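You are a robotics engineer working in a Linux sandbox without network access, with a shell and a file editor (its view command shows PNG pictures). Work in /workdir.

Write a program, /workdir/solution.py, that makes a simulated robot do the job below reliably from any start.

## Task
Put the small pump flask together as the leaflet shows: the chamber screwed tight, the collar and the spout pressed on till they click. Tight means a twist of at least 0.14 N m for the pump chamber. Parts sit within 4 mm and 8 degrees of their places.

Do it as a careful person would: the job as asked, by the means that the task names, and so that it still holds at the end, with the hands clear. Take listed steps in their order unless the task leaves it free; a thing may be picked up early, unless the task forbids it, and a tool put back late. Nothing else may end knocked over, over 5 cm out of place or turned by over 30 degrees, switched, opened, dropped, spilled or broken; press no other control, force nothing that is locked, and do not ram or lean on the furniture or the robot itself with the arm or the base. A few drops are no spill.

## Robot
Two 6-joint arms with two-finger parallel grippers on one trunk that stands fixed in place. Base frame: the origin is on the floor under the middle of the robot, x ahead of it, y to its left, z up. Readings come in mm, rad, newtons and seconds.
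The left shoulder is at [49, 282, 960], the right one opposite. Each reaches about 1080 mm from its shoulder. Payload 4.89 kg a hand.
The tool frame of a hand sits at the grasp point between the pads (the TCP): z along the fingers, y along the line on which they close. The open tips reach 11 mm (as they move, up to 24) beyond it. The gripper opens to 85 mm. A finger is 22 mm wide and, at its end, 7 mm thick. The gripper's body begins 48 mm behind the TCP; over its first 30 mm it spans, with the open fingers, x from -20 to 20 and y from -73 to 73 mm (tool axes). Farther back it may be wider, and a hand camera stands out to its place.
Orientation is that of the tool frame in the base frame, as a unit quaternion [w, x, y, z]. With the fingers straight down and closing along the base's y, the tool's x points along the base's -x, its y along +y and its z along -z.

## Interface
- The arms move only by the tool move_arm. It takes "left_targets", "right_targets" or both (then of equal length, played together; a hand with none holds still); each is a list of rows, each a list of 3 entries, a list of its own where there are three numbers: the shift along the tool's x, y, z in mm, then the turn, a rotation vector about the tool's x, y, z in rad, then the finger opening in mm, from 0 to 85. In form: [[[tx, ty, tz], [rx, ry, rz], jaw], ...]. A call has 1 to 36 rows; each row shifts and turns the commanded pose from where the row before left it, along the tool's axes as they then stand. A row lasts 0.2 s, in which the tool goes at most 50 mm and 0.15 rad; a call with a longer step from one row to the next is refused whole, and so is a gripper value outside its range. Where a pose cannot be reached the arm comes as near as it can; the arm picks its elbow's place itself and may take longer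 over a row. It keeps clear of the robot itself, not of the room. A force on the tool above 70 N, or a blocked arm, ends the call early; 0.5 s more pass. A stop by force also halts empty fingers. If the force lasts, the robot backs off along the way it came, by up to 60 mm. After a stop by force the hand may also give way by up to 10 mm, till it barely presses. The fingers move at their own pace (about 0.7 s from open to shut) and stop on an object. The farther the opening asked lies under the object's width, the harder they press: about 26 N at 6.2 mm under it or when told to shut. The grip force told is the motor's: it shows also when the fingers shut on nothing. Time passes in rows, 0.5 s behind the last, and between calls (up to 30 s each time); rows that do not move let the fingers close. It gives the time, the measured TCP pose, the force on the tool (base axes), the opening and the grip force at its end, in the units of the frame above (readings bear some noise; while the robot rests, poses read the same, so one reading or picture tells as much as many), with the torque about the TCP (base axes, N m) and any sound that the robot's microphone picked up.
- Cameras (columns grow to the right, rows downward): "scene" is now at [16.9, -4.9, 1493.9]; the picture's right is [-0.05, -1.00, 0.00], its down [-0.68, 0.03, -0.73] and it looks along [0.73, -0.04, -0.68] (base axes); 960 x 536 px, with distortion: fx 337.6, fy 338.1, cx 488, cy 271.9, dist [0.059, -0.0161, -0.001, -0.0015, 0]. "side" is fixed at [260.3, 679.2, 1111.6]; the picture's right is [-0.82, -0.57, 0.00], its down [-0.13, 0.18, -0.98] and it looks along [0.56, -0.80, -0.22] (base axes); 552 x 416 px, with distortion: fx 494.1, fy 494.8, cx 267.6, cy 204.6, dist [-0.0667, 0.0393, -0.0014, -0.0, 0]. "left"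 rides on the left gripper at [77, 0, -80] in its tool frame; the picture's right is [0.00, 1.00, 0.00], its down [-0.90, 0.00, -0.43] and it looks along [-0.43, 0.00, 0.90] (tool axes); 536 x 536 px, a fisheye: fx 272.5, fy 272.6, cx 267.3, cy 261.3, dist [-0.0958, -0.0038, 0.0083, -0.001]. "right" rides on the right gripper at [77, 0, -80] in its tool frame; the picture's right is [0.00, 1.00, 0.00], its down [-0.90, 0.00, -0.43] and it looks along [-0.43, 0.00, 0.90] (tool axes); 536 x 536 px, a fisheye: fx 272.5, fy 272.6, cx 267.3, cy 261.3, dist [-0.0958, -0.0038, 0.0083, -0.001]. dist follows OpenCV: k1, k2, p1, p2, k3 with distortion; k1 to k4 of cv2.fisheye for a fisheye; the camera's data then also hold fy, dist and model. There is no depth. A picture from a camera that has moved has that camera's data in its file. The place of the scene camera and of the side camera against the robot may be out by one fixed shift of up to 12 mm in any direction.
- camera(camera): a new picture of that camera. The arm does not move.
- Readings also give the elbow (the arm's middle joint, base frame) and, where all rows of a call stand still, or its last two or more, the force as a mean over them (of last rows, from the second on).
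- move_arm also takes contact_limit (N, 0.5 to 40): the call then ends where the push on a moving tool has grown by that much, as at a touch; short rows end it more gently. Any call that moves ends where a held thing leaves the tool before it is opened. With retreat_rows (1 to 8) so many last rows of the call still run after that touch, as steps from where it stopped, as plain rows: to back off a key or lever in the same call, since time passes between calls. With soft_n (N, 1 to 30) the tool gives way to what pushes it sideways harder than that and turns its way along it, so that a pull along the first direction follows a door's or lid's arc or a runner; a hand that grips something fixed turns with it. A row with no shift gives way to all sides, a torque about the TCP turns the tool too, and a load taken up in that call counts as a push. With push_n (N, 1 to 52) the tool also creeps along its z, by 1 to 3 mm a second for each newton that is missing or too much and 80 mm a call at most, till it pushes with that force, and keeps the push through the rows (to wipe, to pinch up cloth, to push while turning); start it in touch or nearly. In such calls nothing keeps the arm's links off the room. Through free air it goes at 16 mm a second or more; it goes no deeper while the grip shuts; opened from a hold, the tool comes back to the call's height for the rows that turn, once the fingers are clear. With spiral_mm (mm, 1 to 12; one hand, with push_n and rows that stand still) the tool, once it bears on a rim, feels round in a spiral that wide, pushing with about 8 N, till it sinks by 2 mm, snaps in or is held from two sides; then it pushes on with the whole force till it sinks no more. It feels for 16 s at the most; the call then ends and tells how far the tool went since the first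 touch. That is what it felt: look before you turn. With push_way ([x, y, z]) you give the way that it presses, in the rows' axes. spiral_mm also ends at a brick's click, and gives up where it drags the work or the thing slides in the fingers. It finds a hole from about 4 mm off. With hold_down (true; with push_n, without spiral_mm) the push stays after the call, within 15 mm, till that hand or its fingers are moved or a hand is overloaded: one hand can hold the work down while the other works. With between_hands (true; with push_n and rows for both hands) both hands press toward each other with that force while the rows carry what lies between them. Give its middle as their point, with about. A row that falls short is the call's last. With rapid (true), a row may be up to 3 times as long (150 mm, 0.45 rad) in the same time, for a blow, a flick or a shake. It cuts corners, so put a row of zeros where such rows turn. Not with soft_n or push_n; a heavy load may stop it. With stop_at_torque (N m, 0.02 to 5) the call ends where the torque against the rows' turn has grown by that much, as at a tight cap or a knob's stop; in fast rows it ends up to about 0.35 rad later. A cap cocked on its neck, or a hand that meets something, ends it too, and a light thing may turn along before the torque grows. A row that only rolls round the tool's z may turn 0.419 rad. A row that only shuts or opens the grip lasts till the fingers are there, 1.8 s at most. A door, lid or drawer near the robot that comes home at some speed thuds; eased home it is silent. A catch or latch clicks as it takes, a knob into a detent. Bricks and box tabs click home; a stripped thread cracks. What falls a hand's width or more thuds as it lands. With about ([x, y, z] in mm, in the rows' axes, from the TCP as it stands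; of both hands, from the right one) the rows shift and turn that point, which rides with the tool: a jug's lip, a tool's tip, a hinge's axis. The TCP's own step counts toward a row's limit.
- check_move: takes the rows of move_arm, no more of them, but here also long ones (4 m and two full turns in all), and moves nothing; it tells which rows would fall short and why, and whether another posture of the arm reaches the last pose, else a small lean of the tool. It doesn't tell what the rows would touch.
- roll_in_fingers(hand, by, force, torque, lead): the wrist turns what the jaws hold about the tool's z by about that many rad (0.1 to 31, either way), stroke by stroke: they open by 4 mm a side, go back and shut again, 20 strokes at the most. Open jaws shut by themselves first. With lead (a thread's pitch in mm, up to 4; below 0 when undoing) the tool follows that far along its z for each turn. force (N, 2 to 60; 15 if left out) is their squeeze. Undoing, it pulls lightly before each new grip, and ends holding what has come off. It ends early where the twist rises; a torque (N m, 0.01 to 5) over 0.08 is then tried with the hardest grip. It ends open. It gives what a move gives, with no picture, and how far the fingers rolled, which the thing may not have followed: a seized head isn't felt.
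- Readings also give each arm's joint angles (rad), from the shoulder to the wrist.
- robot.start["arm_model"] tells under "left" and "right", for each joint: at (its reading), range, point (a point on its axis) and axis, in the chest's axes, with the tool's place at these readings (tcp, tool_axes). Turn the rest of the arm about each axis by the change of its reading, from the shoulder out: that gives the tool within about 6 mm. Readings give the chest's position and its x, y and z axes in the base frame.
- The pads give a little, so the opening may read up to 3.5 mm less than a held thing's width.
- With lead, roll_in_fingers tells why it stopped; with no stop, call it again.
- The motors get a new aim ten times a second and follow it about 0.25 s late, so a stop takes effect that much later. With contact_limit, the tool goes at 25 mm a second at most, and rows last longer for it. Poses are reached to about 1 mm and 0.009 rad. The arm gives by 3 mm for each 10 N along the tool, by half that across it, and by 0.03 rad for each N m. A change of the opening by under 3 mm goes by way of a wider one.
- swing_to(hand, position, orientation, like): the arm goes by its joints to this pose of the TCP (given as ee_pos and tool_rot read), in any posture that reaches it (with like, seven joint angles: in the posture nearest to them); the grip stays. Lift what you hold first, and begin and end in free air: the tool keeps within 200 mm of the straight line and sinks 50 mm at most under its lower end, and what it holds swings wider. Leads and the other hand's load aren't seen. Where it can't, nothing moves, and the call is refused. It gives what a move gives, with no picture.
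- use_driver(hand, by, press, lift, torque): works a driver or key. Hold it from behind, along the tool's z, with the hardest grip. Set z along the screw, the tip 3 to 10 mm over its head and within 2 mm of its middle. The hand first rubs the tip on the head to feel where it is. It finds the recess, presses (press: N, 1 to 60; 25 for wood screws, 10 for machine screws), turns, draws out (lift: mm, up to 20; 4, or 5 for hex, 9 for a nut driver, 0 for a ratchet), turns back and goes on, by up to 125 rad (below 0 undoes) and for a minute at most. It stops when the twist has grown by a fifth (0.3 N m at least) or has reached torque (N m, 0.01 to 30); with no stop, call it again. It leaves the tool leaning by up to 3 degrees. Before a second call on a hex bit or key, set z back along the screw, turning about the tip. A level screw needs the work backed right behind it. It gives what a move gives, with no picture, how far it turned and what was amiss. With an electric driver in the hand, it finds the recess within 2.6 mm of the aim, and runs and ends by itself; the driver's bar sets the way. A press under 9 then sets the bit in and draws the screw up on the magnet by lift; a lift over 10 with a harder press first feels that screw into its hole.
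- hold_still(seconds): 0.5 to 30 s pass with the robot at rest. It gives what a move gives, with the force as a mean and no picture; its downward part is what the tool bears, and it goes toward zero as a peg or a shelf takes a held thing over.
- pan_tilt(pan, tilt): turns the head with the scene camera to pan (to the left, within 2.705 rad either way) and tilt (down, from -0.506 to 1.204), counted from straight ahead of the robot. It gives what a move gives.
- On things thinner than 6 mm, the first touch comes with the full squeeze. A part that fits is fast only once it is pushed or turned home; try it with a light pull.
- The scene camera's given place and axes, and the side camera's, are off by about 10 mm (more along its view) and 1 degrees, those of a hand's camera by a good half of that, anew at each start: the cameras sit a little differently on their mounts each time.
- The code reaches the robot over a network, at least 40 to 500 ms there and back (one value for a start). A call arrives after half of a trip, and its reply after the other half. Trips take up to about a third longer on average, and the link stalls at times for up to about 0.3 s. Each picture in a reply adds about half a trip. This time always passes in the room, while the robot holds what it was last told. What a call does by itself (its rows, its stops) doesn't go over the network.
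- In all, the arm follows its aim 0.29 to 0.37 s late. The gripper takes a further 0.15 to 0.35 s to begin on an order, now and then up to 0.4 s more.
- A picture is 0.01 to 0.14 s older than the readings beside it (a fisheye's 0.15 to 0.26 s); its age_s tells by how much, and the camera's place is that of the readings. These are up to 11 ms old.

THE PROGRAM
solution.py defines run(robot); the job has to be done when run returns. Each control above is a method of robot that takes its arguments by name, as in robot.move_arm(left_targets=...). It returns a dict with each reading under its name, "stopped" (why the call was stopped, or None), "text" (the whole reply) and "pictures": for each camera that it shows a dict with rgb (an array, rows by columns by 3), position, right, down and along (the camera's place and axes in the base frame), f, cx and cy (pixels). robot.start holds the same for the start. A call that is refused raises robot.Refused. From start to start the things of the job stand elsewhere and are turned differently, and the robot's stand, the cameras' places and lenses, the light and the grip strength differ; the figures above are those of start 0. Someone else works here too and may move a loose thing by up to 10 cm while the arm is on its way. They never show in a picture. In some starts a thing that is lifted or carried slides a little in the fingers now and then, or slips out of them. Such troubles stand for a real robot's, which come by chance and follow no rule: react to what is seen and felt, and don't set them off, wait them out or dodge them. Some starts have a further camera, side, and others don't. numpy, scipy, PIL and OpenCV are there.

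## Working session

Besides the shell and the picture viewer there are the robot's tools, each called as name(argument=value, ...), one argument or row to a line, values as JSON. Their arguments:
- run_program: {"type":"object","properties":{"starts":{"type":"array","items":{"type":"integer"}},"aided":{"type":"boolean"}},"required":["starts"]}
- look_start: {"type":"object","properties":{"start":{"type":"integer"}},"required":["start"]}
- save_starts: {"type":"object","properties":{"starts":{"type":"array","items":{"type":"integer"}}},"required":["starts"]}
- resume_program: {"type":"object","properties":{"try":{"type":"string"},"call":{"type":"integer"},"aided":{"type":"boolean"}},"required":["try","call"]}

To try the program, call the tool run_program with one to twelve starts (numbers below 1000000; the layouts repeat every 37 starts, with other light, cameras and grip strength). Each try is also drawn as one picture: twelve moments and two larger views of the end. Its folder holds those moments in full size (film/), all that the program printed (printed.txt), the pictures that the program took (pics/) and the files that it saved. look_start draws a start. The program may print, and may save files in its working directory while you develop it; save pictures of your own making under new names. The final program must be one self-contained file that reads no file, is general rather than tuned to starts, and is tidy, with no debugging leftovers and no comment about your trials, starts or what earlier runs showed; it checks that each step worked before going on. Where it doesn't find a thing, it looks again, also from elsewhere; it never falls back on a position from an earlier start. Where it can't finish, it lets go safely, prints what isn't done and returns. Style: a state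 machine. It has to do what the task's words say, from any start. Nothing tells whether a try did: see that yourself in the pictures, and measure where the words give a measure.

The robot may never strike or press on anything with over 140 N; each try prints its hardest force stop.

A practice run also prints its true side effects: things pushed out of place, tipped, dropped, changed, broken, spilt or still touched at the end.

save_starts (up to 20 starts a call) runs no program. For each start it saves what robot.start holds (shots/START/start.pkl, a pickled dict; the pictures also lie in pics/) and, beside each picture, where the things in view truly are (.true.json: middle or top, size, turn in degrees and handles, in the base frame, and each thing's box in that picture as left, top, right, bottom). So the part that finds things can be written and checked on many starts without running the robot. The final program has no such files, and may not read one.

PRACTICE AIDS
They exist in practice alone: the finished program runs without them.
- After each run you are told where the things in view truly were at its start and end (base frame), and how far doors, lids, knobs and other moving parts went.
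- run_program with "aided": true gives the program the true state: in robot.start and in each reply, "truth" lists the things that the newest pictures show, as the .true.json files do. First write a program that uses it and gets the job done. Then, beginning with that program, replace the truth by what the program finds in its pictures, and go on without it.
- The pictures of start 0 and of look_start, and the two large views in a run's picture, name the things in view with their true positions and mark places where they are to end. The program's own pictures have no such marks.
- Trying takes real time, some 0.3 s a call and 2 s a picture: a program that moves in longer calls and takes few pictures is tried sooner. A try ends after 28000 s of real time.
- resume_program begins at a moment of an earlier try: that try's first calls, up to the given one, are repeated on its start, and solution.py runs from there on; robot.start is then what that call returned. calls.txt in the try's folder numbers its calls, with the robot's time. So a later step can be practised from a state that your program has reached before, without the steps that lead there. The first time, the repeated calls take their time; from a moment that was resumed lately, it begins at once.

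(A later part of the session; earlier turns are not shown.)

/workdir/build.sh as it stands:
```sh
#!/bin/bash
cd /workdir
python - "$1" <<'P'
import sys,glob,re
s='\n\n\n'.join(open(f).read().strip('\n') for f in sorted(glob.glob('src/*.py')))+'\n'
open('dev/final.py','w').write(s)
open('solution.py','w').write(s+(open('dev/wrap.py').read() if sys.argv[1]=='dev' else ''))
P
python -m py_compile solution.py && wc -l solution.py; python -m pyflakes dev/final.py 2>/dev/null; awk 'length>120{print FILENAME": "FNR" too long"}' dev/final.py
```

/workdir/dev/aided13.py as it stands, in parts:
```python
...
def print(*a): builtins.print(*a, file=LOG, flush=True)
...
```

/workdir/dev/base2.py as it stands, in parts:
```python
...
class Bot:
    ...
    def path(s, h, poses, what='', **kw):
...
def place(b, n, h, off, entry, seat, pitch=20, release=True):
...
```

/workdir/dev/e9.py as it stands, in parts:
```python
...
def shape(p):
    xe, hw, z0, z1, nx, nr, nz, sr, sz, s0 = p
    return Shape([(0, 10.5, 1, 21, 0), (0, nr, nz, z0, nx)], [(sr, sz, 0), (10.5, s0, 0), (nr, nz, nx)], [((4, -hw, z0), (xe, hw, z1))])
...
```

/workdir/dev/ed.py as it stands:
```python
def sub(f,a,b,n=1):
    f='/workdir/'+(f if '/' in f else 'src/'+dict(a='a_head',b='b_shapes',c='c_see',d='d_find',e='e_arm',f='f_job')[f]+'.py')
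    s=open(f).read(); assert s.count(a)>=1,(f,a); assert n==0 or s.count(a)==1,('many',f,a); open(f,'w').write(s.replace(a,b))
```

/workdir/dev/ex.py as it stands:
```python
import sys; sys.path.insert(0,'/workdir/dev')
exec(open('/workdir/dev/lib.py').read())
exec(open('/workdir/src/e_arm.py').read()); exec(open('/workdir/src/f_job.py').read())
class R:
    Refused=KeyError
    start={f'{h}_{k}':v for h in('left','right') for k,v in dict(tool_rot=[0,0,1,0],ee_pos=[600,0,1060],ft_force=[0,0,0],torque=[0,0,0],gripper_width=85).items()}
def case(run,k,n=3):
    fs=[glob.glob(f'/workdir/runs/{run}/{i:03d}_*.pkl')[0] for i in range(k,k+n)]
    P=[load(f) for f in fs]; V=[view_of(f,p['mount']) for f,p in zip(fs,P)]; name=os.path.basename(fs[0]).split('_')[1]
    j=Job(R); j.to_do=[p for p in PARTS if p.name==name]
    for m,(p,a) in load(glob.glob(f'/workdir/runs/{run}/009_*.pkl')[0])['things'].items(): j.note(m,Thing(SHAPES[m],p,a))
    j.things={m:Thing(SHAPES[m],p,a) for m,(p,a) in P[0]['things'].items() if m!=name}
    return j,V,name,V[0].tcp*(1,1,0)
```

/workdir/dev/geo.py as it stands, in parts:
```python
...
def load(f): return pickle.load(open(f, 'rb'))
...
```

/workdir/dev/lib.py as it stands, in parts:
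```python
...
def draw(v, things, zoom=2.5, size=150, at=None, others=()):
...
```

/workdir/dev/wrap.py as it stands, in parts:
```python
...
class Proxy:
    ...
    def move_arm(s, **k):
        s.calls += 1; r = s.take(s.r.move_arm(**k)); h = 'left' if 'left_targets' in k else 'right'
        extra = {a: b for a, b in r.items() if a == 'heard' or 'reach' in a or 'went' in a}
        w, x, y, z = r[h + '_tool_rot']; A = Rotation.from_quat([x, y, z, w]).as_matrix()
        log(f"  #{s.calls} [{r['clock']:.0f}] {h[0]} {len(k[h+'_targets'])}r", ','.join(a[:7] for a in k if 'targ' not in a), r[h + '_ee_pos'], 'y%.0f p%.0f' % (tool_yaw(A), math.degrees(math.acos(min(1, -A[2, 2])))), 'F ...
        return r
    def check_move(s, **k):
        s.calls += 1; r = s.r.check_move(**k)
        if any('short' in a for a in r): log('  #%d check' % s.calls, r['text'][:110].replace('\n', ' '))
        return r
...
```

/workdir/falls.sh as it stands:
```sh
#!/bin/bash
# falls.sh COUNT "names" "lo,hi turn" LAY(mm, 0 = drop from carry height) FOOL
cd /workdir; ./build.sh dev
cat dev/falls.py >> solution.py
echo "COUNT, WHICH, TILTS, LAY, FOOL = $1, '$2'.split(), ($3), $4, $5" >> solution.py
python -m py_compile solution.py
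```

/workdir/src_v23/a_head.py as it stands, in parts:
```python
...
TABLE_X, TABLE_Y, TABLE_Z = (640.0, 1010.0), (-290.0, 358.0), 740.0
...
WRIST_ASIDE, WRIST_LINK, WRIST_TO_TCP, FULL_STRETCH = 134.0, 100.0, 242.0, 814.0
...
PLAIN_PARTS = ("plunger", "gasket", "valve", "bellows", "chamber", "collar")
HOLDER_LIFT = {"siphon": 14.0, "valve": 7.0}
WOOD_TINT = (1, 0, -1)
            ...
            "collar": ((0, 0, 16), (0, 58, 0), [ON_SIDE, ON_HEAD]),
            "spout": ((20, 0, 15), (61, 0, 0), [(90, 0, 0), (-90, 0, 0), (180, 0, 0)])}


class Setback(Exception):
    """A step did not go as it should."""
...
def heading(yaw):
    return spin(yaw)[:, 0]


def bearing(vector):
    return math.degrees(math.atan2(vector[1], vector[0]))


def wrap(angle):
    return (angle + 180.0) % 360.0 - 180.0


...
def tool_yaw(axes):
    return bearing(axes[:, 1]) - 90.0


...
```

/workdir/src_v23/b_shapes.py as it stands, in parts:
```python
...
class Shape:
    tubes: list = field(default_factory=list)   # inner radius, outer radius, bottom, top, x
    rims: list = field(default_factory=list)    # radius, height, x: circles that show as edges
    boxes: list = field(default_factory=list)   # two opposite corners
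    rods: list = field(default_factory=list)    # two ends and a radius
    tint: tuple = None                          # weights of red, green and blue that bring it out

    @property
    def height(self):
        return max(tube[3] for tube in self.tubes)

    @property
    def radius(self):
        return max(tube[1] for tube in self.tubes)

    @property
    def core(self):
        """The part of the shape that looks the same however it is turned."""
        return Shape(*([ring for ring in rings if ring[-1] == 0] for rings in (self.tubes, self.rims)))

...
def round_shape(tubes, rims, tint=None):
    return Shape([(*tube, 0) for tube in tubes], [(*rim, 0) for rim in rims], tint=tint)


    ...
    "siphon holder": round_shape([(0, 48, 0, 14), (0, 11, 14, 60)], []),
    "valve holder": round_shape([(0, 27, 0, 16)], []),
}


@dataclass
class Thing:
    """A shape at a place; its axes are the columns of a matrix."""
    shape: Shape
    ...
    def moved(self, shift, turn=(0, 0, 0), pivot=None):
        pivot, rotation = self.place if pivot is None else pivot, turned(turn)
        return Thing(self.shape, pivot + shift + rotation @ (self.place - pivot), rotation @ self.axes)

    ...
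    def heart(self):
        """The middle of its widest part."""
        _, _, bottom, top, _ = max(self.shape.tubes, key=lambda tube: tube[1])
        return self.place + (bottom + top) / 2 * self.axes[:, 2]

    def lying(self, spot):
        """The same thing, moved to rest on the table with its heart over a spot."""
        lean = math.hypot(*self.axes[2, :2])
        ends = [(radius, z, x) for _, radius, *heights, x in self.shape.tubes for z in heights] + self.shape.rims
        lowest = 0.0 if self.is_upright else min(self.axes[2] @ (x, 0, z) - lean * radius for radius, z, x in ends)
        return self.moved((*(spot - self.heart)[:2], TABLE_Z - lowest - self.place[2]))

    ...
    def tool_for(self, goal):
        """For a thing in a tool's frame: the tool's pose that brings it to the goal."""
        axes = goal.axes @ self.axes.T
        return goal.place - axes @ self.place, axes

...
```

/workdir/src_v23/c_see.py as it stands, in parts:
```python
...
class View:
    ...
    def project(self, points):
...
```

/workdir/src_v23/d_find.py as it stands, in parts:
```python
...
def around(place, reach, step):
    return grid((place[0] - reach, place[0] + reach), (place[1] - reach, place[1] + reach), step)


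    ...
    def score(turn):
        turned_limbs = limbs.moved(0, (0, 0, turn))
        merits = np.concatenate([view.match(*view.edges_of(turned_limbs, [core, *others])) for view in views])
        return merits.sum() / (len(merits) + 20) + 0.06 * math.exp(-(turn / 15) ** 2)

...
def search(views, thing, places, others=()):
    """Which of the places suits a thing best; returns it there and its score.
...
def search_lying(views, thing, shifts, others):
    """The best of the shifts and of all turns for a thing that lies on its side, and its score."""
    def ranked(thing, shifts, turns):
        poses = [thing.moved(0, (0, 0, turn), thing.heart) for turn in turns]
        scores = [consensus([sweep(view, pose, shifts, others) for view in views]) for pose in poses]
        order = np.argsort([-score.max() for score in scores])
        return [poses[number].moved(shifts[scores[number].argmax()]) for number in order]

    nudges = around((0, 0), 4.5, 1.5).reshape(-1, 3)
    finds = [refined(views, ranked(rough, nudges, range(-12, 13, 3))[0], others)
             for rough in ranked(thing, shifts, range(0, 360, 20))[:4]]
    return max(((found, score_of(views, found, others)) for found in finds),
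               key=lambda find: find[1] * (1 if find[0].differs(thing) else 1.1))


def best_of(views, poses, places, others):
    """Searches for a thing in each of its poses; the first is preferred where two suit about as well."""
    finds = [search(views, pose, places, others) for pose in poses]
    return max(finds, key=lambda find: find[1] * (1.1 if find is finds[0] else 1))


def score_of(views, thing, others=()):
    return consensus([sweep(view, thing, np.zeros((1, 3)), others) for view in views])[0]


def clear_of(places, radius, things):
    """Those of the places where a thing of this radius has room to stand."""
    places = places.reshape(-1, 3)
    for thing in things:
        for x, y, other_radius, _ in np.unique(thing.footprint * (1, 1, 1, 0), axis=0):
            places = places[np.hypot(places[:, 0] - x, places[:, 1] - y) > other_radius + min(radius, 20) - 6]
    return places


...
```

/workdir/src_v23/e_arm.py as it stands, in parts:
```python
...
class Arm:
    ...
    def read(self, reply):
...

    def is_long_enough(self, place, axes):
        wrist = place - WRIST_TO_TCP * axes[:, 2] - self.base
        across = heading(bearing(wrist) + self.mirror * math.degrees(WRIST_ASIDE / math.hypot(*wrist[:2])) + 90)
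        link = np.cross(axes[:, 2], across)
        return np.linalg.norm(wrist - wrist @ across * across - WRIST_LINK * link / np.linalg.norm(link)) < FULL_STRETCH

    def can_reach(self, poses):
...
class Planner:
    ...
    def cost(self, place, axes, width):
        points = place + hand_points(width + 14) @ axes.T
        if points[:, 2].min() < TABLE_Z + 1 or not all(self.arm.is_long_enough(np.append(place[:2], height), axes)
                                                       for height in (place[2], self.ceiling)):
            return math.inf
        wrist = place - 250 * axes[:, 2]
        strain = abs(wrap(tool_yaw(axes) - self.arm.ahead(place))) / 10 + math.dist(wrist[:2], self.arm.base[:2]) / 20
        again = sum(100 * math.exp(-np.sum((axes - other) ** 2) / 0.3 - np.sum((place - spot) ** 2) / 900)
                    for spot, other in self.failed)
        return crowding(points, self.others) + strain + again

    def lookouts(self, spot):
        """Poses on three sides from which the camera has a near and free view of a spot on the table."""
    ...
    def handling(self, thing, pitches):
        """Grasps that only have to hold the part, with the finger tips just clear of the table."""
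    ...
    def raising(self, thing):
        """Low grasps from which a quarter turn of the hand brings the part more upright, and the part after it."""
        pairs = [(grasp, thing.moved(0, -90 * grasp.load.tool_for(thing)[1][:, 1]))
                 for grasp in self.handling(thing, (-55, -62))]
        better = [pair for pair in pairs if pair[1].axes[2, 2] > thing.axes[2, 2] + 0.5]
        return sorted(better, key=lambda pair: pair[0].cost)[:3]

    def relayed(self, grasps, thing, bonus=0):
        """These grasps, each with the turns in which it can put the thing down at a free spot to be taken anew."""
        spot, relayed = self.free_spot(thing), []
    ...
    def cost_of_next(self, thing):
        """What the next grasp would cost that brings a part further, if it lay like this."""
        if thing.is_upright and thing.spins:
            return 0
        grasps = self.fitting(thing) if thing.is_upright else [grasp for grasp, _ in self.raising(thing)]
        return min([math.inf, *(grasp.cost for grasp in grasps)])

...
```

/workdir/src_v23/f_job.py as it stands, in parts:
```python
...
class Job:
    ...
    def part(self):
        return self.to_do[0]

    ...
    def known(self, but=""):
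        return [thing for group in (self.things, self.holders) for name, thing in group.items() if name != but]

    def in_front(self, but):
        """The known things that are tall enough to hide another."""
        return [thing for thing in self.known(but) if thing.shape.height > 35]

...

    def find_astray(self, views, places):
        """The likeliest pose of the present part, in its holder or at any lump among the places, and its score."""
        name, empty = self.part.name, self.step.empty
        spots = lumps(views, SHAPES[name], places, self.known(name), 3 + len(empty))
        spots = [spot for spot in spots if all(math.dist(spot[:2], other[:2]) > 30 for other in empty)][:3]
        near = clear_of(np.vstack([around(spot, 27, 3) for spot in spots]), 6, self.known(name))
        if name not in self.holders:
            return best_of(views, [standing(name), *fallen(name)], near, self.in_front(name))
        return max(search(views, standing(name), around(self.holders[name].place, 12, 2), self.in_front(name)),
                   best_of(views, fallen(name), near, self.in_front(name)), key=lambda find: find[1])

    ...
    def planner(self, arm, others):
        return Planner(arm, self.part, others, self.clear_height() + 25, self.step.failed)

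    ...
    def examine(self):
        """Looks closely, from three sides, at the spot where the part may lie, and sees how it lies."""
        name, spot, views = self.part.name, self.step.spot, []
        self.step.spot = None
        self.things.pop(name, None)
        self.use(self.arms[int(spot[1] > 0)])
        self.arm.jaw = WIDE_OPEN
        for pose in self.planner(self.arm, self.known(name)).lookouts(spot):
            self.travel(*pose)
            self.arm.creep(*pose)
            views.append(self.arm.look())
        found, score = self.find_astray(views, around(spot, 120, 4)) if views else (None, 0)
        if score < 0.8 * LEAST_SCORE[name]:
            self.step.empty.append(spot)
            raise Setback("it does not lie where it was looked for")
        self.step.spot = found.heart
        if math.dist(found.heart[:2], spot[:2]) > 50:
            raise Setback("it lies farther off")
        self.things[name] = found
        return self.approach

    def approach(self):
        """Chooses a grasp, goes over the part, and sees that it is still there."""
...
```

View /workdir/v/lu.png

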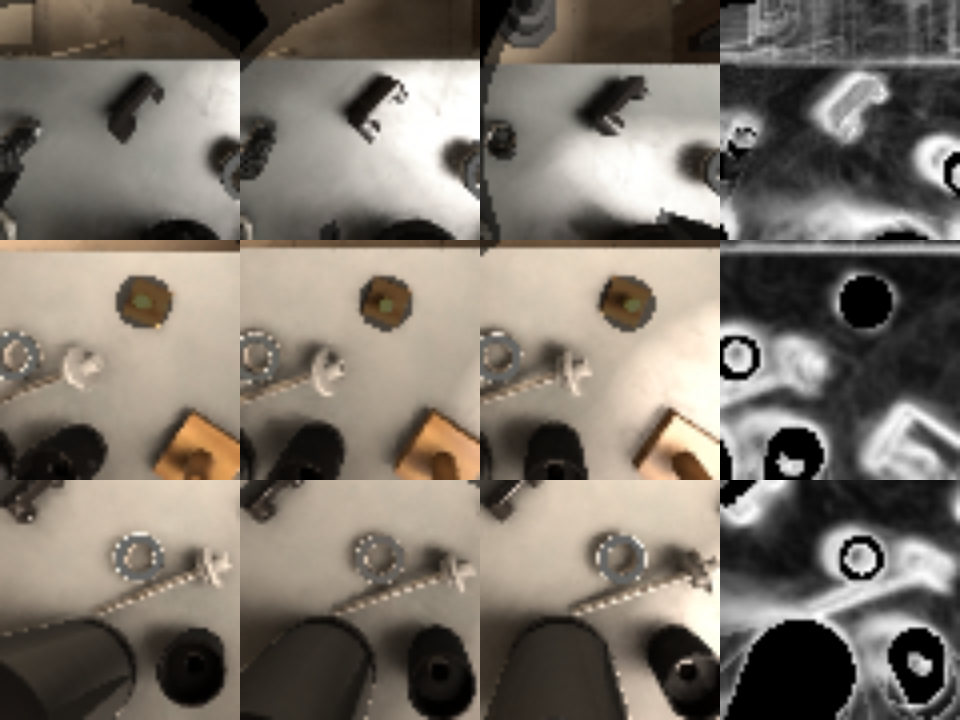

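```bash
cd /workdir && export OMP_NUM_THREADS=1 && cat dev/ed.py && PYTHONPATH=dev python - <<'E'
from ed import sub
sub('b', '''    "valve holder": round_shape([(0, 27, 0, 16)], []),
}
''', '''    "valve holder": round_shape([(0, 27, 0, 16)], []),
}

# For parts with much the same outline either way up: the seams and inner rims that tell their ends apart.
END_MARKS = {"chamber": round_shape([(0, 29, 0, 49)], [(29, height) for height in range(16, 21)]),
             "collar": round_shape([(20.6, 29, 18, 22), (26, 29, 0, 18)], [(20.3, 21.5), (25.6, 0.3)])}
''')
sub('b', '''    def lying(self, spot):''', '''    @property
    def end_for_end(self):
        return self.moved(0, 180 * self.axes[:, 0], self.place + self.shape.height / 2 * self.axes[:, 2])

    def lying(self, spot):''')
sub('a', '''HOLDER_LIFT = {''', '''REVERSIBLE = ("spring", "bellows")
HOLDER_LIFT = {''')
sub('d', '''             for rough in ranked(thing, shifts, range(0, 360, 20))[:4]]''',
 '''             for rough in ranked(thing, shifts, range(0, 360, 4 if thing.shape.height > 100 else 20))[:4]]''')
sub('d', '''    finds = [search(views, pose, places, others) for pose in poses]
    return max(''', '''    finds = [search(views, pose, places, others)[0] for pose in poses]
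    finds = [(found, score_of(views, found, others)) for found in finds]
    return max(''')
sub('d', '''def clear_of(places''', '''def right_way_round(views, thing, marks, others):
    return max(thing, thing.end_for_end, key=lambda pose: score_of(views, replace(pose, shape=marks), others))


def clear_of(places''')
sub('f', '''    def find_astray(self, views, places):
        """The likeliest pose of the present part, in its holder or at any lump among the places, and its score."""
''', '''    def find_astray(self, views, places, hunches=()):
        """The likeliest pose of the present part and its score: in its holder, at a hunch or at a lump in the places."""
''')
sub('f', '''        near = clear_of(np.vstack([around(spot, 27, 3) for spot in spots]), 6, self.known(name))
''', '''        near = np.vstack([around(spot, 27, 3).reshape(-1, 3) for spot in [*hunches, *spots]])
        near = clear_of(near, 6, self.known(name))
''')
sub('f', '''self.find_astray(views, around(spot, 120, 4)) if views''', '''self.find_astray(views, around(spot, 120, 4), [spot]) if views''')
sub('f', '''        self.things[name] = found
        return self.approach

    def approach''', '''        if name in END_MARKS:
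            found = right_way_round(views, found, END_MARKS[name], self.in_front(name))
        self.things[name] = found
        return self.approach

    def approach''')
E
cat > dev/e65.py <<'E'
exec(open('/workdir/dev/ex.py').read())
import itertools
run=sys.argv[1]; ims=[]
fs=sorted(glob.glob(f'runs/{run}/*.pkl')); cnt={}
for key,g in itertools.groupby(fs,key=lambda f:os.path.basename(f)[4:-4]):
    g=list(g)
    if not key.endswith('examine'): continue
    for i in range(0,len(g)-2,3):
        k=int(os.path.basename(g[i])[:3]); cnt[key]=cnt.get(key,0)+1
        if cnt[key]>(2 if 'plunger' in key else 4): continue
        j,V,name,spot=case(run,k); t0=time.time()
        f,s=j.find_astray(V,around(spot,120,4),[spot])
        if name in END_MARKS: f=right_way_round(V,f,END_MARKS[name],j.in_front(name))
        print(k,name,'%.2f'%s,f.heart.round(),f.axes[:,2].round(1),'%.0fs'%(time.time()-t0),flush=True)
        ims.append(draw(V[1],[f],zoom=200/170,size=170,at=V[1].project(f.heart)))
while len(ims)%6: ims.append(ims[0]*0)
cv2.imwrite(f'v/x{run[-2:]}.png',np.vstack([np.hstack(ims[i:i+6]) for i in range(0,len(ims),6)]))
E
(python dev/e65.py 023_start93 > /tmp/a.txt 2>&1 & python dev/e65.py 023_start87 > /tmp/b.txt 2>&1; wait); cat /tmp/a.txt /tmp/b.txt
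```

```text
def sub(f,a,b,n=1):
    f='/workdir/'+(f if '/' in f else 'src/'+dict(a='a_head',b='b_shapes',c='c_see',d='d_find',e='e_arm',f='f_job')[f]+'.py')
    s=open(f).read(); assert s.count(a)>=1,(f,a); assert n==0 or s.count(a)==1,('many',f,a); open(f,'w').write(s.replace(a,b))
12 gasket 0.64 [741.  95. 752.] [0. 0. 1.] 0s
22 chamber 0.51 [786. 149. 769.] [-0.8  0.6  0. ] 1s
26 chamber 0.55 [797. 149. 769.] [ 0.9  0.4 -0. ] 1s
30 chamber 0.51 [796. 150. 764.] [ 0. -0. -1.] 1s
40 spring 0.45 [ 709. -125.  752.] [1. 0. 0.] 1s
44 spring 0.39 [ 712. -126.  752.] [ 0. -1.  0.] 1s
48 spring 0.46 [ 712. -129.  758.] [0. 0. 1.] 1s
58 bellows 0.39 [ 835. -182.  764.] [ 0.1 -1.   0. ] 1s
62 bellows 0.55 [ 835. -169.  760.] [0. 0. 1.] 1s
72 plunger 0.81 [ 664. -256.  758.] [ 0. -0. -1.] 1s
76 plunger 0.77 [ 733. -264.  758.] [ 0. -0. -1.] 1s
102 collar 0.49 [ 753. -117.  742.] [ 0.  0. -1.] 1s
106 collar 0.45 [751. -73. 742.] [ 0.  0. -1.] 1s
110 collar 0.43 [754. -67. 769.] [-0.9  0.5 -0. ] 1s
114 collar 0.43 [751. -74. 760.] [0. 0. 1.] 1s
124 spout 0.49 [716. -19. 750.] [-1.   0.2  0. ] 7s
128 spout 0.45 [705. -44. 750.] [ 0.3 -1.   0. ] 8s
132 spout 0.44 [706. -45. 750.] [-0.6 -0.8  0. ] 8s
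135 spout 0.44 [705. -45. 750.] [-0.7 -0.7  0. ] 8s
153 valve 0.61 [733. 273. 747.] [-0.6  0.8  0. ] 1s
161 siphon 0.28 [763. 147. 762.] [-0.3  0.9  0.1] 4s
164 siphon 0.37 [763. 147. 762.] [-0.4  0.9  0.1] 4s
167 siphon 0.32 [764. 147. 762.] [-0.4  0.9  0.1] 4s
179 siphon 0.29 [763. 147. 762.] [-0.4  0.9  0.1] 4s
12 gasket 0.61 [723. 107. 752.] [0. 0. 1.] 0s
22 chamber 0.46 [803. 167. 769.] [-0.6  0.8  0. ] 1s
26 chamber 0.50 [810. 160. 769.] [ 1.   0.2 -0. ] 1s
30 chamber 0.47 [822. 160. 764.] [-0. -0. -1.] 1s
40 spring 0.24 [ 712. -126.  752.] [1.  0.1 0. ] 1s
44 spring 0.39 [ 713. -127.  758.] [0. 0. 1.] 1s
51 spring 0.29 [ 714. -119.  752.] [-0.8 -0.6  0. ] 1s
55 spring 0.44 [ 712. -126.  758.] [0. 0. 1.] 1s
65 bellows 0.43 [ 823. -165.  764.] [-0.5 -0.8  0. ] 1s
69 bellows 0.40 [ 818. -155.  764.] [0.6 0.8 0. ] 1s
73 bellows 0.47 [ 817. -153.  764.] [0.6 0.8 0. ] 1s
77 bellows 0.49 [ 815. -152.  764.] [0.6 0.8 0. ] 1s
96 plunger 0.68 [ 679. -260.  758.] [ 0. -0. -1.] 1s
100 plunger 0.60 [ 748. -248.  758.] [ 0.  0. -1.] 1s
126 collar 0.55 [ 898. -230.  760.] [0. 0. 1.] 1s
136 spout 0.33 [736. -16. 751.] [-0. -0. -1.] 4s
139 spout 0.28 [737. -16. 751.] [-0. -0. -1.] 4s
142 spout 0.32 [737. -16. 751.] [-0. -0. -1.] 4s
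145 spout 0.31 [737. -16. 751.] [-0. -0. -1.] 4s
162 valve 0.63 [701. 284. 747.] [-1.   0.3  0. ] 1s
166 valve 0.66 [703. 269. 747.] [-1.   0.2  0. ] 1s
170 valve 0.62 [704. 272. 747.] [-1.   0.2  0. ] 1s
174 valve 0.78 [661. 286. 745.] [ 0. -0. -1.] 1s
182 siphon 0.45 [781. 270. 762.] [-0.6  0.8  0.1] 4s
```

View /workdir/v/x93.png

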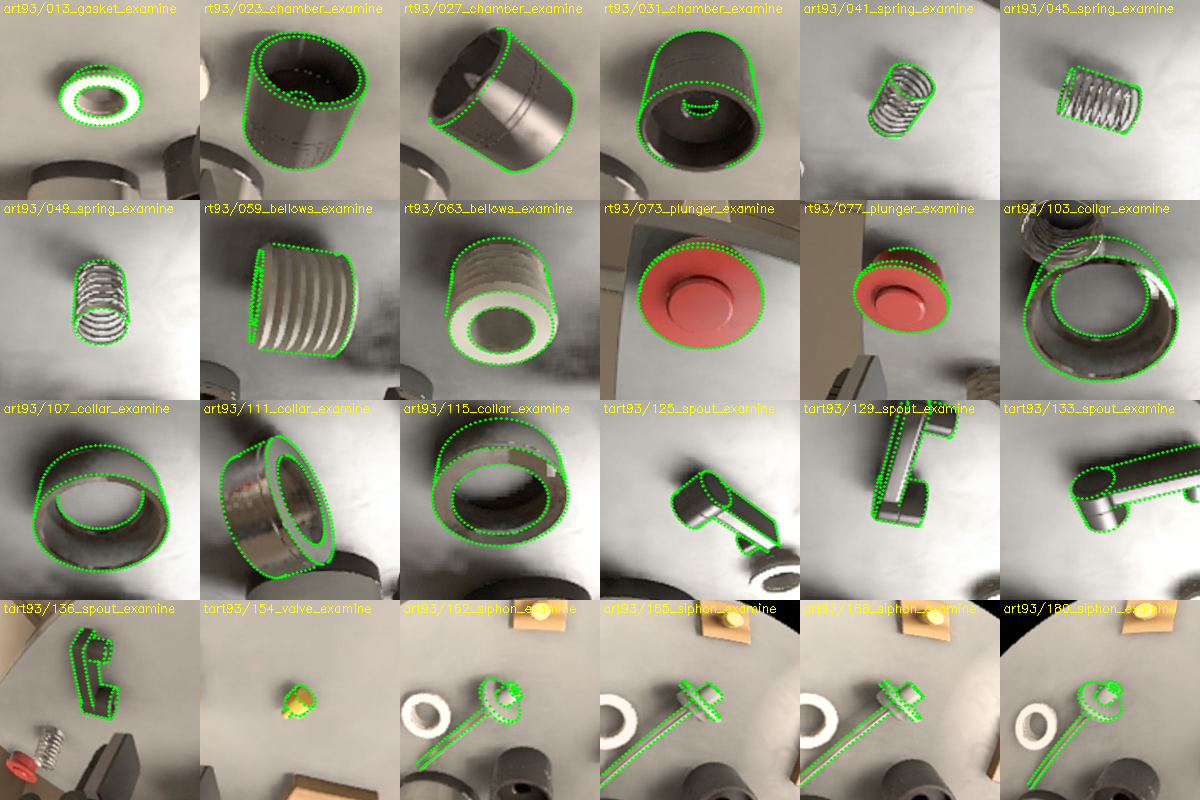

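View /workdir/v/x87.png

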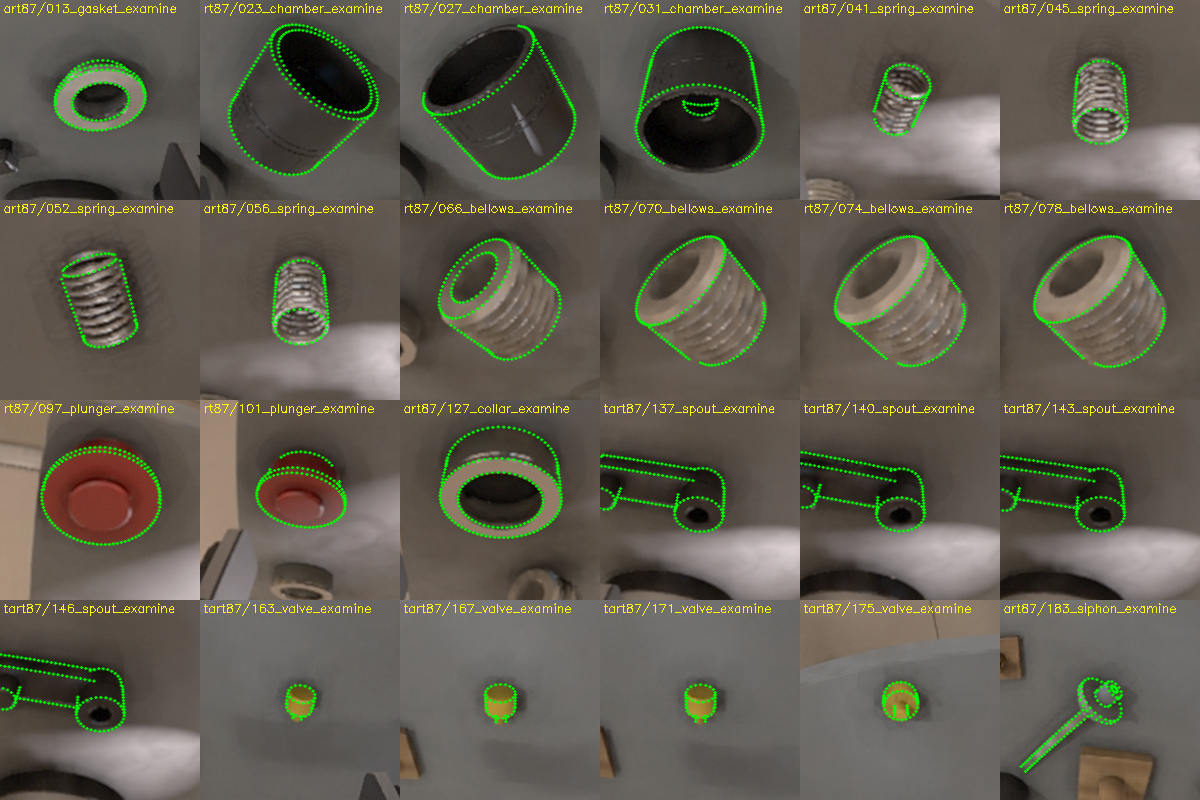

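```bash
cd /workdir && export OMP_NUM_THREADS=1 && PYTHONPATH=dev python - <<'E'
from ed import sub
sub('a', '''REVERSIBLE = ("spring", "bellows")
''', '')
sub('a', '''            "spout": ((20, 0, 15), (61, 0, 0), [(90, 0, 0), (-90, 0, 0), (180, 0, 0)])}
''', '''            "spout": ((20, 0, 15), (61, 0, 0), [(90, 0, 0), (-90, 0, 0), (180, 0, 0)])}
REVERSIBLE = ("spring", "bellows")
FLAT_PARTS = ("gasket", "plunger")
''')
sub('e', '''    def is_long_enough(self, place, axes):
        wrist = place - WRIST_TO_TCP * axes[:, 2] - self.base
        across = heading(bearing(wrist) + self.mirror * math.degrees(WRIST_ASIDE / math.hypot(*wrist[:2])) + 90)
        link = np.cross(axes[:, 2], across)
        return np.linalg.norm(wrist - wrist @ across * across - WRIST_LINK * link / np.linalg.norm(link)) < FULL_STRETCH
''', '''    def may_reach(self, place, axes):
        """A quick test that the arm is long enough for a pose and that the wrist is not near its stop."""
        wrist = place - WRIST_TO_TCP * axes[:, 2] - self.base
        pan = bearing(wrist) + self.mirror * math.degrees(WRIST_ASIDE / math.hypot(*wrist[:2]))
        across = heading(pan + 90)
        link = np.cross(axes[:, 2], across)
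        stretch = np.linalg.norm(wrist - wrist @ across * across - WRIST_LINK * link / np.linalg.norm(link))
        return stretch < FULL_STRETCH and abs(wrap(tool_yaw(axes) - pan)) < 155
''')
sub('e', '''        if points[:, 2].min() < TABLE_Z + 1 or not all(self.arm.is_long_enough(np.append(place[:2], height), axes)''',
 '''        if points[:, 2].min() < TABLE_Z + 1 or not all(self.arm.may_reach(np.append(place[:2], height), axes)''')
sub('f', 'is_long_enough', 'may_reach')
sub('e', '''        """Low grasps from which a quarter turn of the hand brings the part more upright, and the part after it."""
        pairs = [(grasp, thing.moved(0, -90 * grasp.load.tool_for(thing)[1][:, 1]))
                 for grasp in self.handling(thing, (-55, -62))]
''', '''        """Low grasps from which a quarter turn of the hand brings the part more upright, and the part after it.

        A flat part on its head is turned further, past its balance, so that it topples upright.
        """
        turn, pitches = (118, [-70]) if thing.spins and self.part.name in FLAT_PARTS else (90, [-55, -62])
        pairs = [(grasp, thing.moved(0, -turn * grasp.load.tool_for(thing)[1][:, 1]))
                 for grasp in self.handling(thing, pitches)]
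''')
sub('e', '''        if thing.is_upright and thing.spins:
            return 0
''', '''        if thing.shape.is_round and thing.axes[2, 2] > 0.4:
            return 0
''')
sub('f', '''        for pose in self.planner(self.arm, self.known(name)).lookouts(spot):''', '''        planner = self.planner(self.arm, self.known(name))
        for pose in planner.lookouts(spot):''')
sub('f', '''        self.things[name] = found
        return self.approach

    def approach''', '''        self.things[name] = min(found, found.end_for_end, key=planner.cost_of_next) if name in REVERSIBLE else found
        return self.approach

    def approach''')
E
./build.sh dev; python dev/e55.py
```

```text
1620 solution.py
dev/final.py: 1123 too long
gasket 180 [757.  51.] [75, 75, 75] l y-30 p20 c168 | l y-30 p20 c165 | l y-30 p20 c165 | l y-30 p20 c165 | l y-30 p20 c165 | l y-30 p20 c165 4s
siphon 82 [956. 210.] [196, 196, 196] l y11 p20 c343 | l y-109 p20 c200 | l y131 p-55 c46 0s
chamber 90 [936. 136.] [144, 144, 144] l y-22 p20 c647 | l y68 p-55 c23 | l y-18 p20 c35 0s
chamber 180 [884. 144.] [99, 99, 144] l y150 p-62 c90 | l y-120 p-55 c23 | l y-14 p20 c36 1s
valve 90 [771. 247.] [75, 75, 75] l y44 p20 c186 | l y44 p-55 c47 0s
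valve 180 [688. 292.] [75, 75, 75] l y150 p-62 c56 | l y30 p-55 c46 1s
spring 90 [ 758. -121.] [84, 84, 84] r y119 p-0 c187 | r y179 p-62 c11 | r y26 p20 c32 0s
bellows 90 [ 835. -171.] [90, 90, 90] r y-148 p-55 c17 | r y25 p20 c32 0s
plunger 104 [ 812. -248.] [75, 75, 75] l y-178 p-55 c34 | r y21 p20 c31 0s
plunger 180 [ 762. -213.] [75, 75, 75] r y150 p-70 c8 | r y30 p20 c123 | r y30 p20 c123 | r y30 p20 c123 | r y30 p20 c123 | r y30 p20 c123 1s
collar 90 [ 947. -227.] [75, 75, 75] r y62 p20 c210 | r y-88 p-55 c22 | r y15 p20 c33 0s
collar 180 [ 893. -211.] [75, 75, 75] r y150 p-62 c83 | r y-60 p-55 c18 | r y17 p20 c30 1s
spout 90 [763.  -9.] [75, 75, 75] l y93 p-55 c61 | l y-87 p20 c40 0s
spout 90 [793. -68.] [75, 75, 75] r y-128 p-55 c58 | r y82 p20 c39 1s
spout 180 [779. -32.] [75, 75, 75] r y-74 p-62 c766 | r y106 p-55 c59 | l y-44 p20 c37 1s
gasket 180 [670.   2.] [75, 75, 75] r y30 p20 c163 | r y30 p20 c161 | r y30 p20 c161 | r y30 p20 c161 | r y30 p20 c161 | r y30 p20 c161 4s
siphon 82 [798. 259.] [196, 196, 196] l y97 p20 c196 | l y127 p-62 c45 0s
chamber 90 [827. 118.] [99, 99, 189] l y84 p-55 c25 | l y-15 p20 c37 0s
chamber 180 [811. 127.] [99, 99, 144] l y120 p-55 c92 | l y90 p-55 c21 | l y-11 p20 c34 1s
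valve 90 [657. 170.] [75, 75, 75] l y2 p20 c175 | l y32 p-55 c47 0s
valve 180 [741. 138.] [75, 75, 75] l y120 p-62 c66 | l y30 p-55 c47 1s
spring 90 [ 745. -147.] [84, 84, 84] l y-173 p-55 c28 | r y24 p20 c32 0s
bellows 90 [ 837. -147.] [90, 90, 90] r y20 p20 c186 | r y-40 p-55 c17 | r y24 p20 c31 0s
plunger 104 [ 794. -275.] [75, 75, 75] r y-108 p20 c182 | r y-138 p-55 c6 | r y17 p20 c29 0s
plunger 180 [ 732. -248.] [75, 75, 75] r y-150 p-70 c5 | r y30 p20 c123 | r y30 p20 c123 | r y30 p20 c123 | r y30 p20 c123 | r y30 p20 c123 1s
collar 90 [ 873. -198.] [75, 75, 75] r y-136 p-55 c17 | r y16 p20 c31 0s
collar 180 [ 869. -251.] [75, 75, 75] r y-150 p-62 c73 | r y90 p-55 c14 | r y17 p20 c29 1s
spout 90 [750.   4.] [75, 75, 165] l y120 p-55 c56 | l y-90 p20 c40 1s
spout 90 [782. -56.] [165, 75, 75] r y17 p20 c184 | r y-43 p-55 c58 | r y77 p20 c38 1s
spout 180 [757. -36.] [75, 75, 75] l y-147 p-55 c74 | l y33 p-55 c57 | l y-87 p20 c40 1s
```

```bash
cd /workdir && export OMP_NUM_THREADS=1 && PYTHONPATH=dev python - <<'E'
from ed import sub
sub('a', '''FLAT_PARTS = ("gasket", "plunger")
''', '''TOPPLING_TURN = {"gasket": 105, "plunger": 118}
''')
sub('e', '''        turn, pitches = (118, [-70]) if thing.spins and self.part.name in FLAT_PARTS else (90, [-55, -62])
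''', '''        turn = TOPPLING_TURN.get(self.part.name, 90) if thing.spins else 90
''')
sub('e', '''self.handling(thing, pitches)]
        better''', '''self.handling(thing, [-70] if turn > 90 else [-55, -62])]
        better''')
sub('e', 'thing.axes[2, 2] > 0.4:', 'thing.axes[2, 2] > 0.2:')
sub('f', '''"""The likeliest pose of the present part and its score: in its holder, at a hunch or at a lump in the places."""''',
 '''"""The present part's likeliest pose and its score: in its holder, at a hunch or at a lump in the places."""''')
E
./build.sh dev; python dev/e55.py | grep -E "gasket|plunger"; tail -1 runs/023_start87/solution.py; ./falls.sh 5 "plunger chamber spout siphon bellows" "-90,-80" 8 0
```

```text
1620 solution.py
gasket 180 [757.  51.] [75, 75, 75] l y120 p-70 c12 | l y-30 p20 c122 | l y-30 p20 c122 | l y-30 p20 c122 | l y-30 p20 c122 | l y-30 p20 c122 1s
plunger 104 [ 812. -248.] [75, 75, 75] l y-178 p-55 c34 | r y21 p20 c31 0s
plunger 180 [ 762. -213.] [75, 75, 75] r y150 p-70 c8 | r y30 p20 c123 | r y30 p20 c123 | r y30 p20 c123 | r y30 p20 c123 | r y30 p20 c123 1s
gasket 180 [670.   2.] [75, 75, 75] r y-120 p-70 c9 | r y30 p20 c120 | r y30 p20 c120 | r y30 p20 c120 | r y30 p20 c120 | r y30 p20 c120 1s
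plunger 104 [ 794. -275.] [75, 75, 75] r y-108 p20 c182 | r y-138 p-55 c6 | r y17 p20 c29 0s
plunger 180 [ 732. -248.] [75, 75, 75] r y-150 p-70 c5 | r y30 p20 c123 | r y30 p20 c123 | r y30 p20 c123 | r y30 p20 c123 | r y30 p20 c123 1s
COUNT, WHICH, TILTS, LAY, FOOL = 9, 'gasket siphon chamber valve spring bellows plunger collar spout'.split(), (80,85), 8, 1
1620 solution.py
```

```bash
cd /workdir && ./falls.sh 5 "plunger chamber spout siphon bellows" "80,85" 8 0
```

```text
1620 solution.py
```

run_program(
  starts=[93,80],
  aided=true,
)

```text
start 93: the program ran to its end; ended at 1188 s after 439 calls; force stops 0; side effects: none; picture: runs/024_start93/film.png
truly, at the start (base frame, mm): small pump flask middle [872.0, -5.0, 817.0], turned -84.0 degrees; neck gasket middle [755.0, 74.0, 747.0], turned -95.0 degrees; short siphon middle [856.0, 257.0, 827.0], turned -124.0 degrees; air valve middle [700.0, 201.0, 756.0], turned -113.0 degrees; pump spring middle [721.0, -144.0, 757.0], turned -62.0 degrees; pump bellows middle [825.0, -182.0, 760.0], turned -74.0 degrees; red plunger middle [743.0, -233.0, 752.0], turned -61.0 degrees; pump chamber middle [853.0, 131.0, 764.0], turned -56.0 degrees; top collar middle [953.0, -212.0, 751.0], turned -121.0 degrees; flask spout middle [703.0, -5.0, 751.0], turned 172.0 degrees; wooden valve holder middle [700.0, 201.0, 748.0], turned -113.0 degrees
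truly, at the end (base frame, mm): small pump flask middle [872.0, -5.0, 817.0], turned -84.0 degrees; neck gasket middle [755.0, 74.0, 747.0], turned -94.0 degrees; short siphon middle [896.0, 257.0, 788.0], turned -76.0 degrees; air valve middle [700.0, 201.0, 756.0], turned -113.0 degrees; pump spring middle [721.0, -144.0, 757.0], turned -62.0 degrees; pump bellows middle [825.0, -183.0, 760.0], turned -79.0 degrees; red plunger middle [744.0, -235.0, 752.0], turned 8.0 degrees; pump chamber middle [852.0, 130.0, 764.0], turned -35.0 degrees; top collar middle [953.0, -212.0, 751.0], turned -121.0 degrees; flask spout middle [703.0, -4.0, 751.0], turned 173.0 degrees; wooden valve holder middle [700.0, 201.0, 748.0], turned -113.0 degrees; new seal middle [780.0, 440.0, 744.0], turned 180.0 degrees; black thumb nut middle [745.0, 530.0, 747.0], turned 180.0 degrees; wooden siphon holder middle [856.0, 257.0, 770.0], turned -124.0 degrees
chamber OK 2; bellows OK 2; plunger OK 2; spout OK 3; siphon BAD tilt 60 err [-34.8 -43.3  12. ] 1; The flask is together.

start 80: the program ran to its end; ended at 1688 s after 579 calls; force stops 1, the hardest at 300 N; side effects: none; picture: runs/024_start80/film.png
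truly, at the start (base frame, mm): small pump flask middle [868.0, 3.0, 817.0], turned -85.0 degrees; neck gasket middle [744.0, 107.0, 747.0], turned -66.0 degrees; short siphon middle [878.0, 261.0, 827.0], turned -105.0 degrees; air valve middle [782.0, 201.0, 756.0], turned -111.0 degrees; pump spring middle [695.0, -157.0, 757.0], turned -80.0 degrees; pump bellows middle [809.0, -141.0, 760.0], turned -83.0 degrees; red plunger middle [736.0, -242.0, 752.0], turned -106.0 degrees; pump chamber middle [873.0, 163.0, 764.0], turned -110.0 degrees; top collar middle [907.0, -133.0, 751.0], turned -86.0 degrees; flask spout middle [717.0, -44.0, 751.0], turned -141.0 degrees; wooden valve holder middle [782.0, 201.0, 748.0], turned -111.0 degrees; new seal middle [780.0, 440.0, 744.0], turned 180.0 degrees; wooden siphon holder middle [878.0, 261.0, 770.0], turned -105.0 degrees
truly, at the end (base frame, mm): 
chamber OK 6; bellows BAD tilt 179 err [0.4 0.1 0.6] 5; plunger BAD tilt 0 err [159.1 278.1 196.3] 2; spout BAD tilt 0 err [102.4  59.  197.2] 3; siphon BAD tilt 0 err [  11.6 -223.1  182.5] 1; The flask is together.
```

```bash
cd /workdir; grep -n "NOTE\|RESULT" runs/024_start80/log.txt | grep -v MOVED | cut -c1-200; grep -n -B14 -A8 "the arm was stopped" runs/024_start80/log.txt | cut -c1-230 | head -80; grep -n -i "force\|stop" runs/024_start80/calls.txt | head
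```

```text
66:NOTE chamber: let fall
334:RESULT chamber OK setbacks 6 ([709.0, 268.0, 769.0], 90)
363:NOTE bellows: let fall
371:NOTE bellows: the arm was stopped on its way
377:NOTE bellows: the arm was stopped on its way
388:NOTE bellows: the flask is not where it was
508:RESULT bellows BAD tilt 179 err [0.4 0.1 0.6] setbacks 5 ([777.0, -130.0, 764.0], 90)
536:NOTE plunger: let fall
633:RESULT plunger BAD tilt 0 err [159.1 278.1 196.3] setbacks 2 ([736.0, -242.0, 752.0], 0)
662:NOTE spout: let fall
806:RESULT spout BAD tilt 0 err [102.4  59.  197.2] setbacks 3 ([729.0, -37.0, 751.0], 0)
835:NOTE siphon: let fall
882:RESULT siphon BAD tilt 0 err [  11.6 -223.1  182.5] setbacks 1 ([878.0, 261.0, 827.0], 0)
885:NOTE The flask is together.
357-  #230 [682] r 25r  [775.6, -114.6, 983.7] y-239 p63 F [0.2 0.3 0.2] Tz 0.01 w 48.4  
358-  #231 [690] r 36r contact [778.1, -116.5, 807.8] y-239 p63 F [-0.2  0.   0.4] Tz -0.02 w 48.4  
359-  #232 [692] r 5r contact [779.3, -116.4, 784.3] y-239 p63 F [ 0.  -0.4 -0.7] Tz 0.02 w 48.4  
360-  #233 [694] r 3r  [779.2, -116.5, 784.2] y-239 p63 F [ 0.  -0.1 -0.1] Tz 0.0 w 62.3  
361-  #234 [696] r 9r  [778.9, -116.5, 854.7] y-239 p63 F [ 0.2 -0.1 -0.5] Tz 0.0 w 62.3  
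362-  #235 [699] r 3r  [778.9, -116.4, 854.8] y-239 p63 F [-0.1 -0.  -0. ] Tz -0.02 w 0.0  
363-NOTE bellows: let fall
364-== recover bellows @235
365-  #236 [700] r 3r  [778.9, -116.4, 854.8] y-239 p63 F [ 0.3 -0.   0.1] Tz 0.02 w 10.3  
366-  #237 [704] r 15r contact [777.8, -118.0, 899.7] y-239 p63 F [-0.3  0.3 -0.4] Tz 0.0 w 10.3  
367-== examine bellows @237
368-NOTE [704] MOVED flask [868.0, 3.0, 817.0] -85.0 -> [885.0, 4.0, 818.0] -84.0 1
369-  #238 [708] r 4r  [847.9, -130.5, 830.6] y-247 p83 F [ 50.8 -25.7 -17.7] Tz -0.41 w 57.6 the force on the tool passed its limit a 
370-   -> flask err [-17.   -1.4   0. ] y-2 tilt 1 TRUE [777.0, -130.0, 764.0] tilt 90 cpu 0
371:NOTE bellows: the arm was stopped on its way
372-== recover bellows @238
373-  #239 [709] r 15r contact [840.6, -120.7, 821.0] y-247 p82 F [67.6 14.9 22.6] Tz -3.84 w 71.8 the force on the tool changed by as much 
374-== inspect bellows @239
375-NOTE [709] MOVED spout [717.0, -44.0, 751.0] -141.0 -> [728.0, -37.0, 752.0] -141.0 6
376-  #240 [710] r 7r  [851.5, -115.7, 806.1] y-249 p82 F [ 1.2  0.3 -0.6] Tz -0.16 w 85.1 the arm was blocked (forearm on somethin {'right hand out of reach, approached as far as the arm can': 'row 1 (row 1: joint 5 at its end (1
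377:NOTE bellows: the arm was stopped on its way
378-== recover bellows @240
379-NOTE [710] MOVED spout [728.0, -37.0, 752.0] -141.0 -> [729.0, -37.0, 751.0] -140.0 0
380-  #241 [711] r 15r contact [851.5, -116.8, 806.0] y-249 p82 F [ 0.2 -0.8 -0.3] Tz 0.02 w 85.1  {'right hand out of reach, approached as far as the arm can': 'row 4 (row 4: joint 5 at its end (1 is at the shoulder); short by 3.
381-== inspect bellows @241
382-  #242 [712] r 8r  [851.5, -116.8, 805.9] y-249 p82 F [0.4 0.4 0.2] Tz -0.01 w 85.1  {'right hand out of reach, approached as far as the arm can': 'row 1 (row 1: joint 5 at its end (1 is at the shoulder); short by 20.0 mm and 
383-  #243 [715] r 27r  [854.3, -59.5, 888.1] y64 p40 F [0.3 0.3 0.3] Tz 0.02 w 85.1  {'right hand out of reach, approached as far as the arm can': 'row 11 (row 11: joint 3 at its end (1 is at the shoulder); short by 6.0 mm and 0.
384-== check bellows @243
385-  #244 pic 042_bellows_check
```

View /workdir/runs/024_start80/film.png

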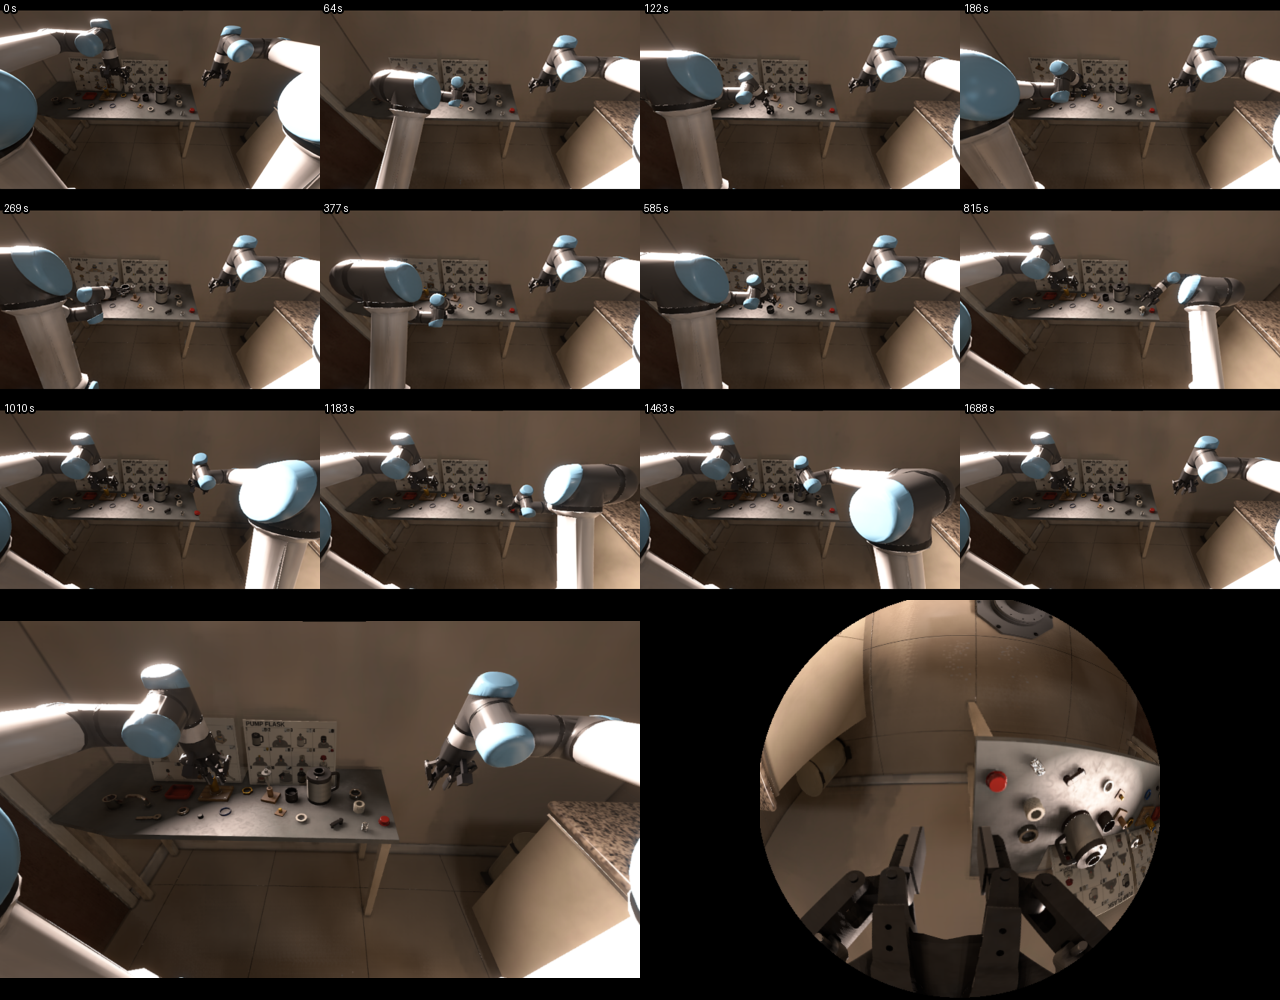

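```bash
cd /workdir && cat > solution.py <<'E'
import numpy as np
from scipy.spatial.transform import Rotation
def run(robot):
    r=robot.start
    def up(r,d):
        w,x,y,z=r['right_tool_rot']; A=Rotation.from_quat([x,y,z,w]).as_matrix()
        return [(np.array([0,0,d])@A).tolist(),[0,0,0]]
    print(r['right_ee_pos'],r['right_joint angles'],r['right_elbow'])
    for jaw in (10,85):
        print('CHECK',jaw,robot.check_move(right_targets=[up(r,16)+[jaw]]*4)['text'][:700])
    for i in range(4):
        r=robot.move_arm(right_targets=[up(r,16)+[85]])
        print(r['right_ee_pos'],r['right_joint angles'],r['stopped'],[(k,v) for k,v in r.items() if 'reach' in k or 'posture' in k])
        if r['stopped']: print(r['text']); break
E
```

```text
(no output)
```

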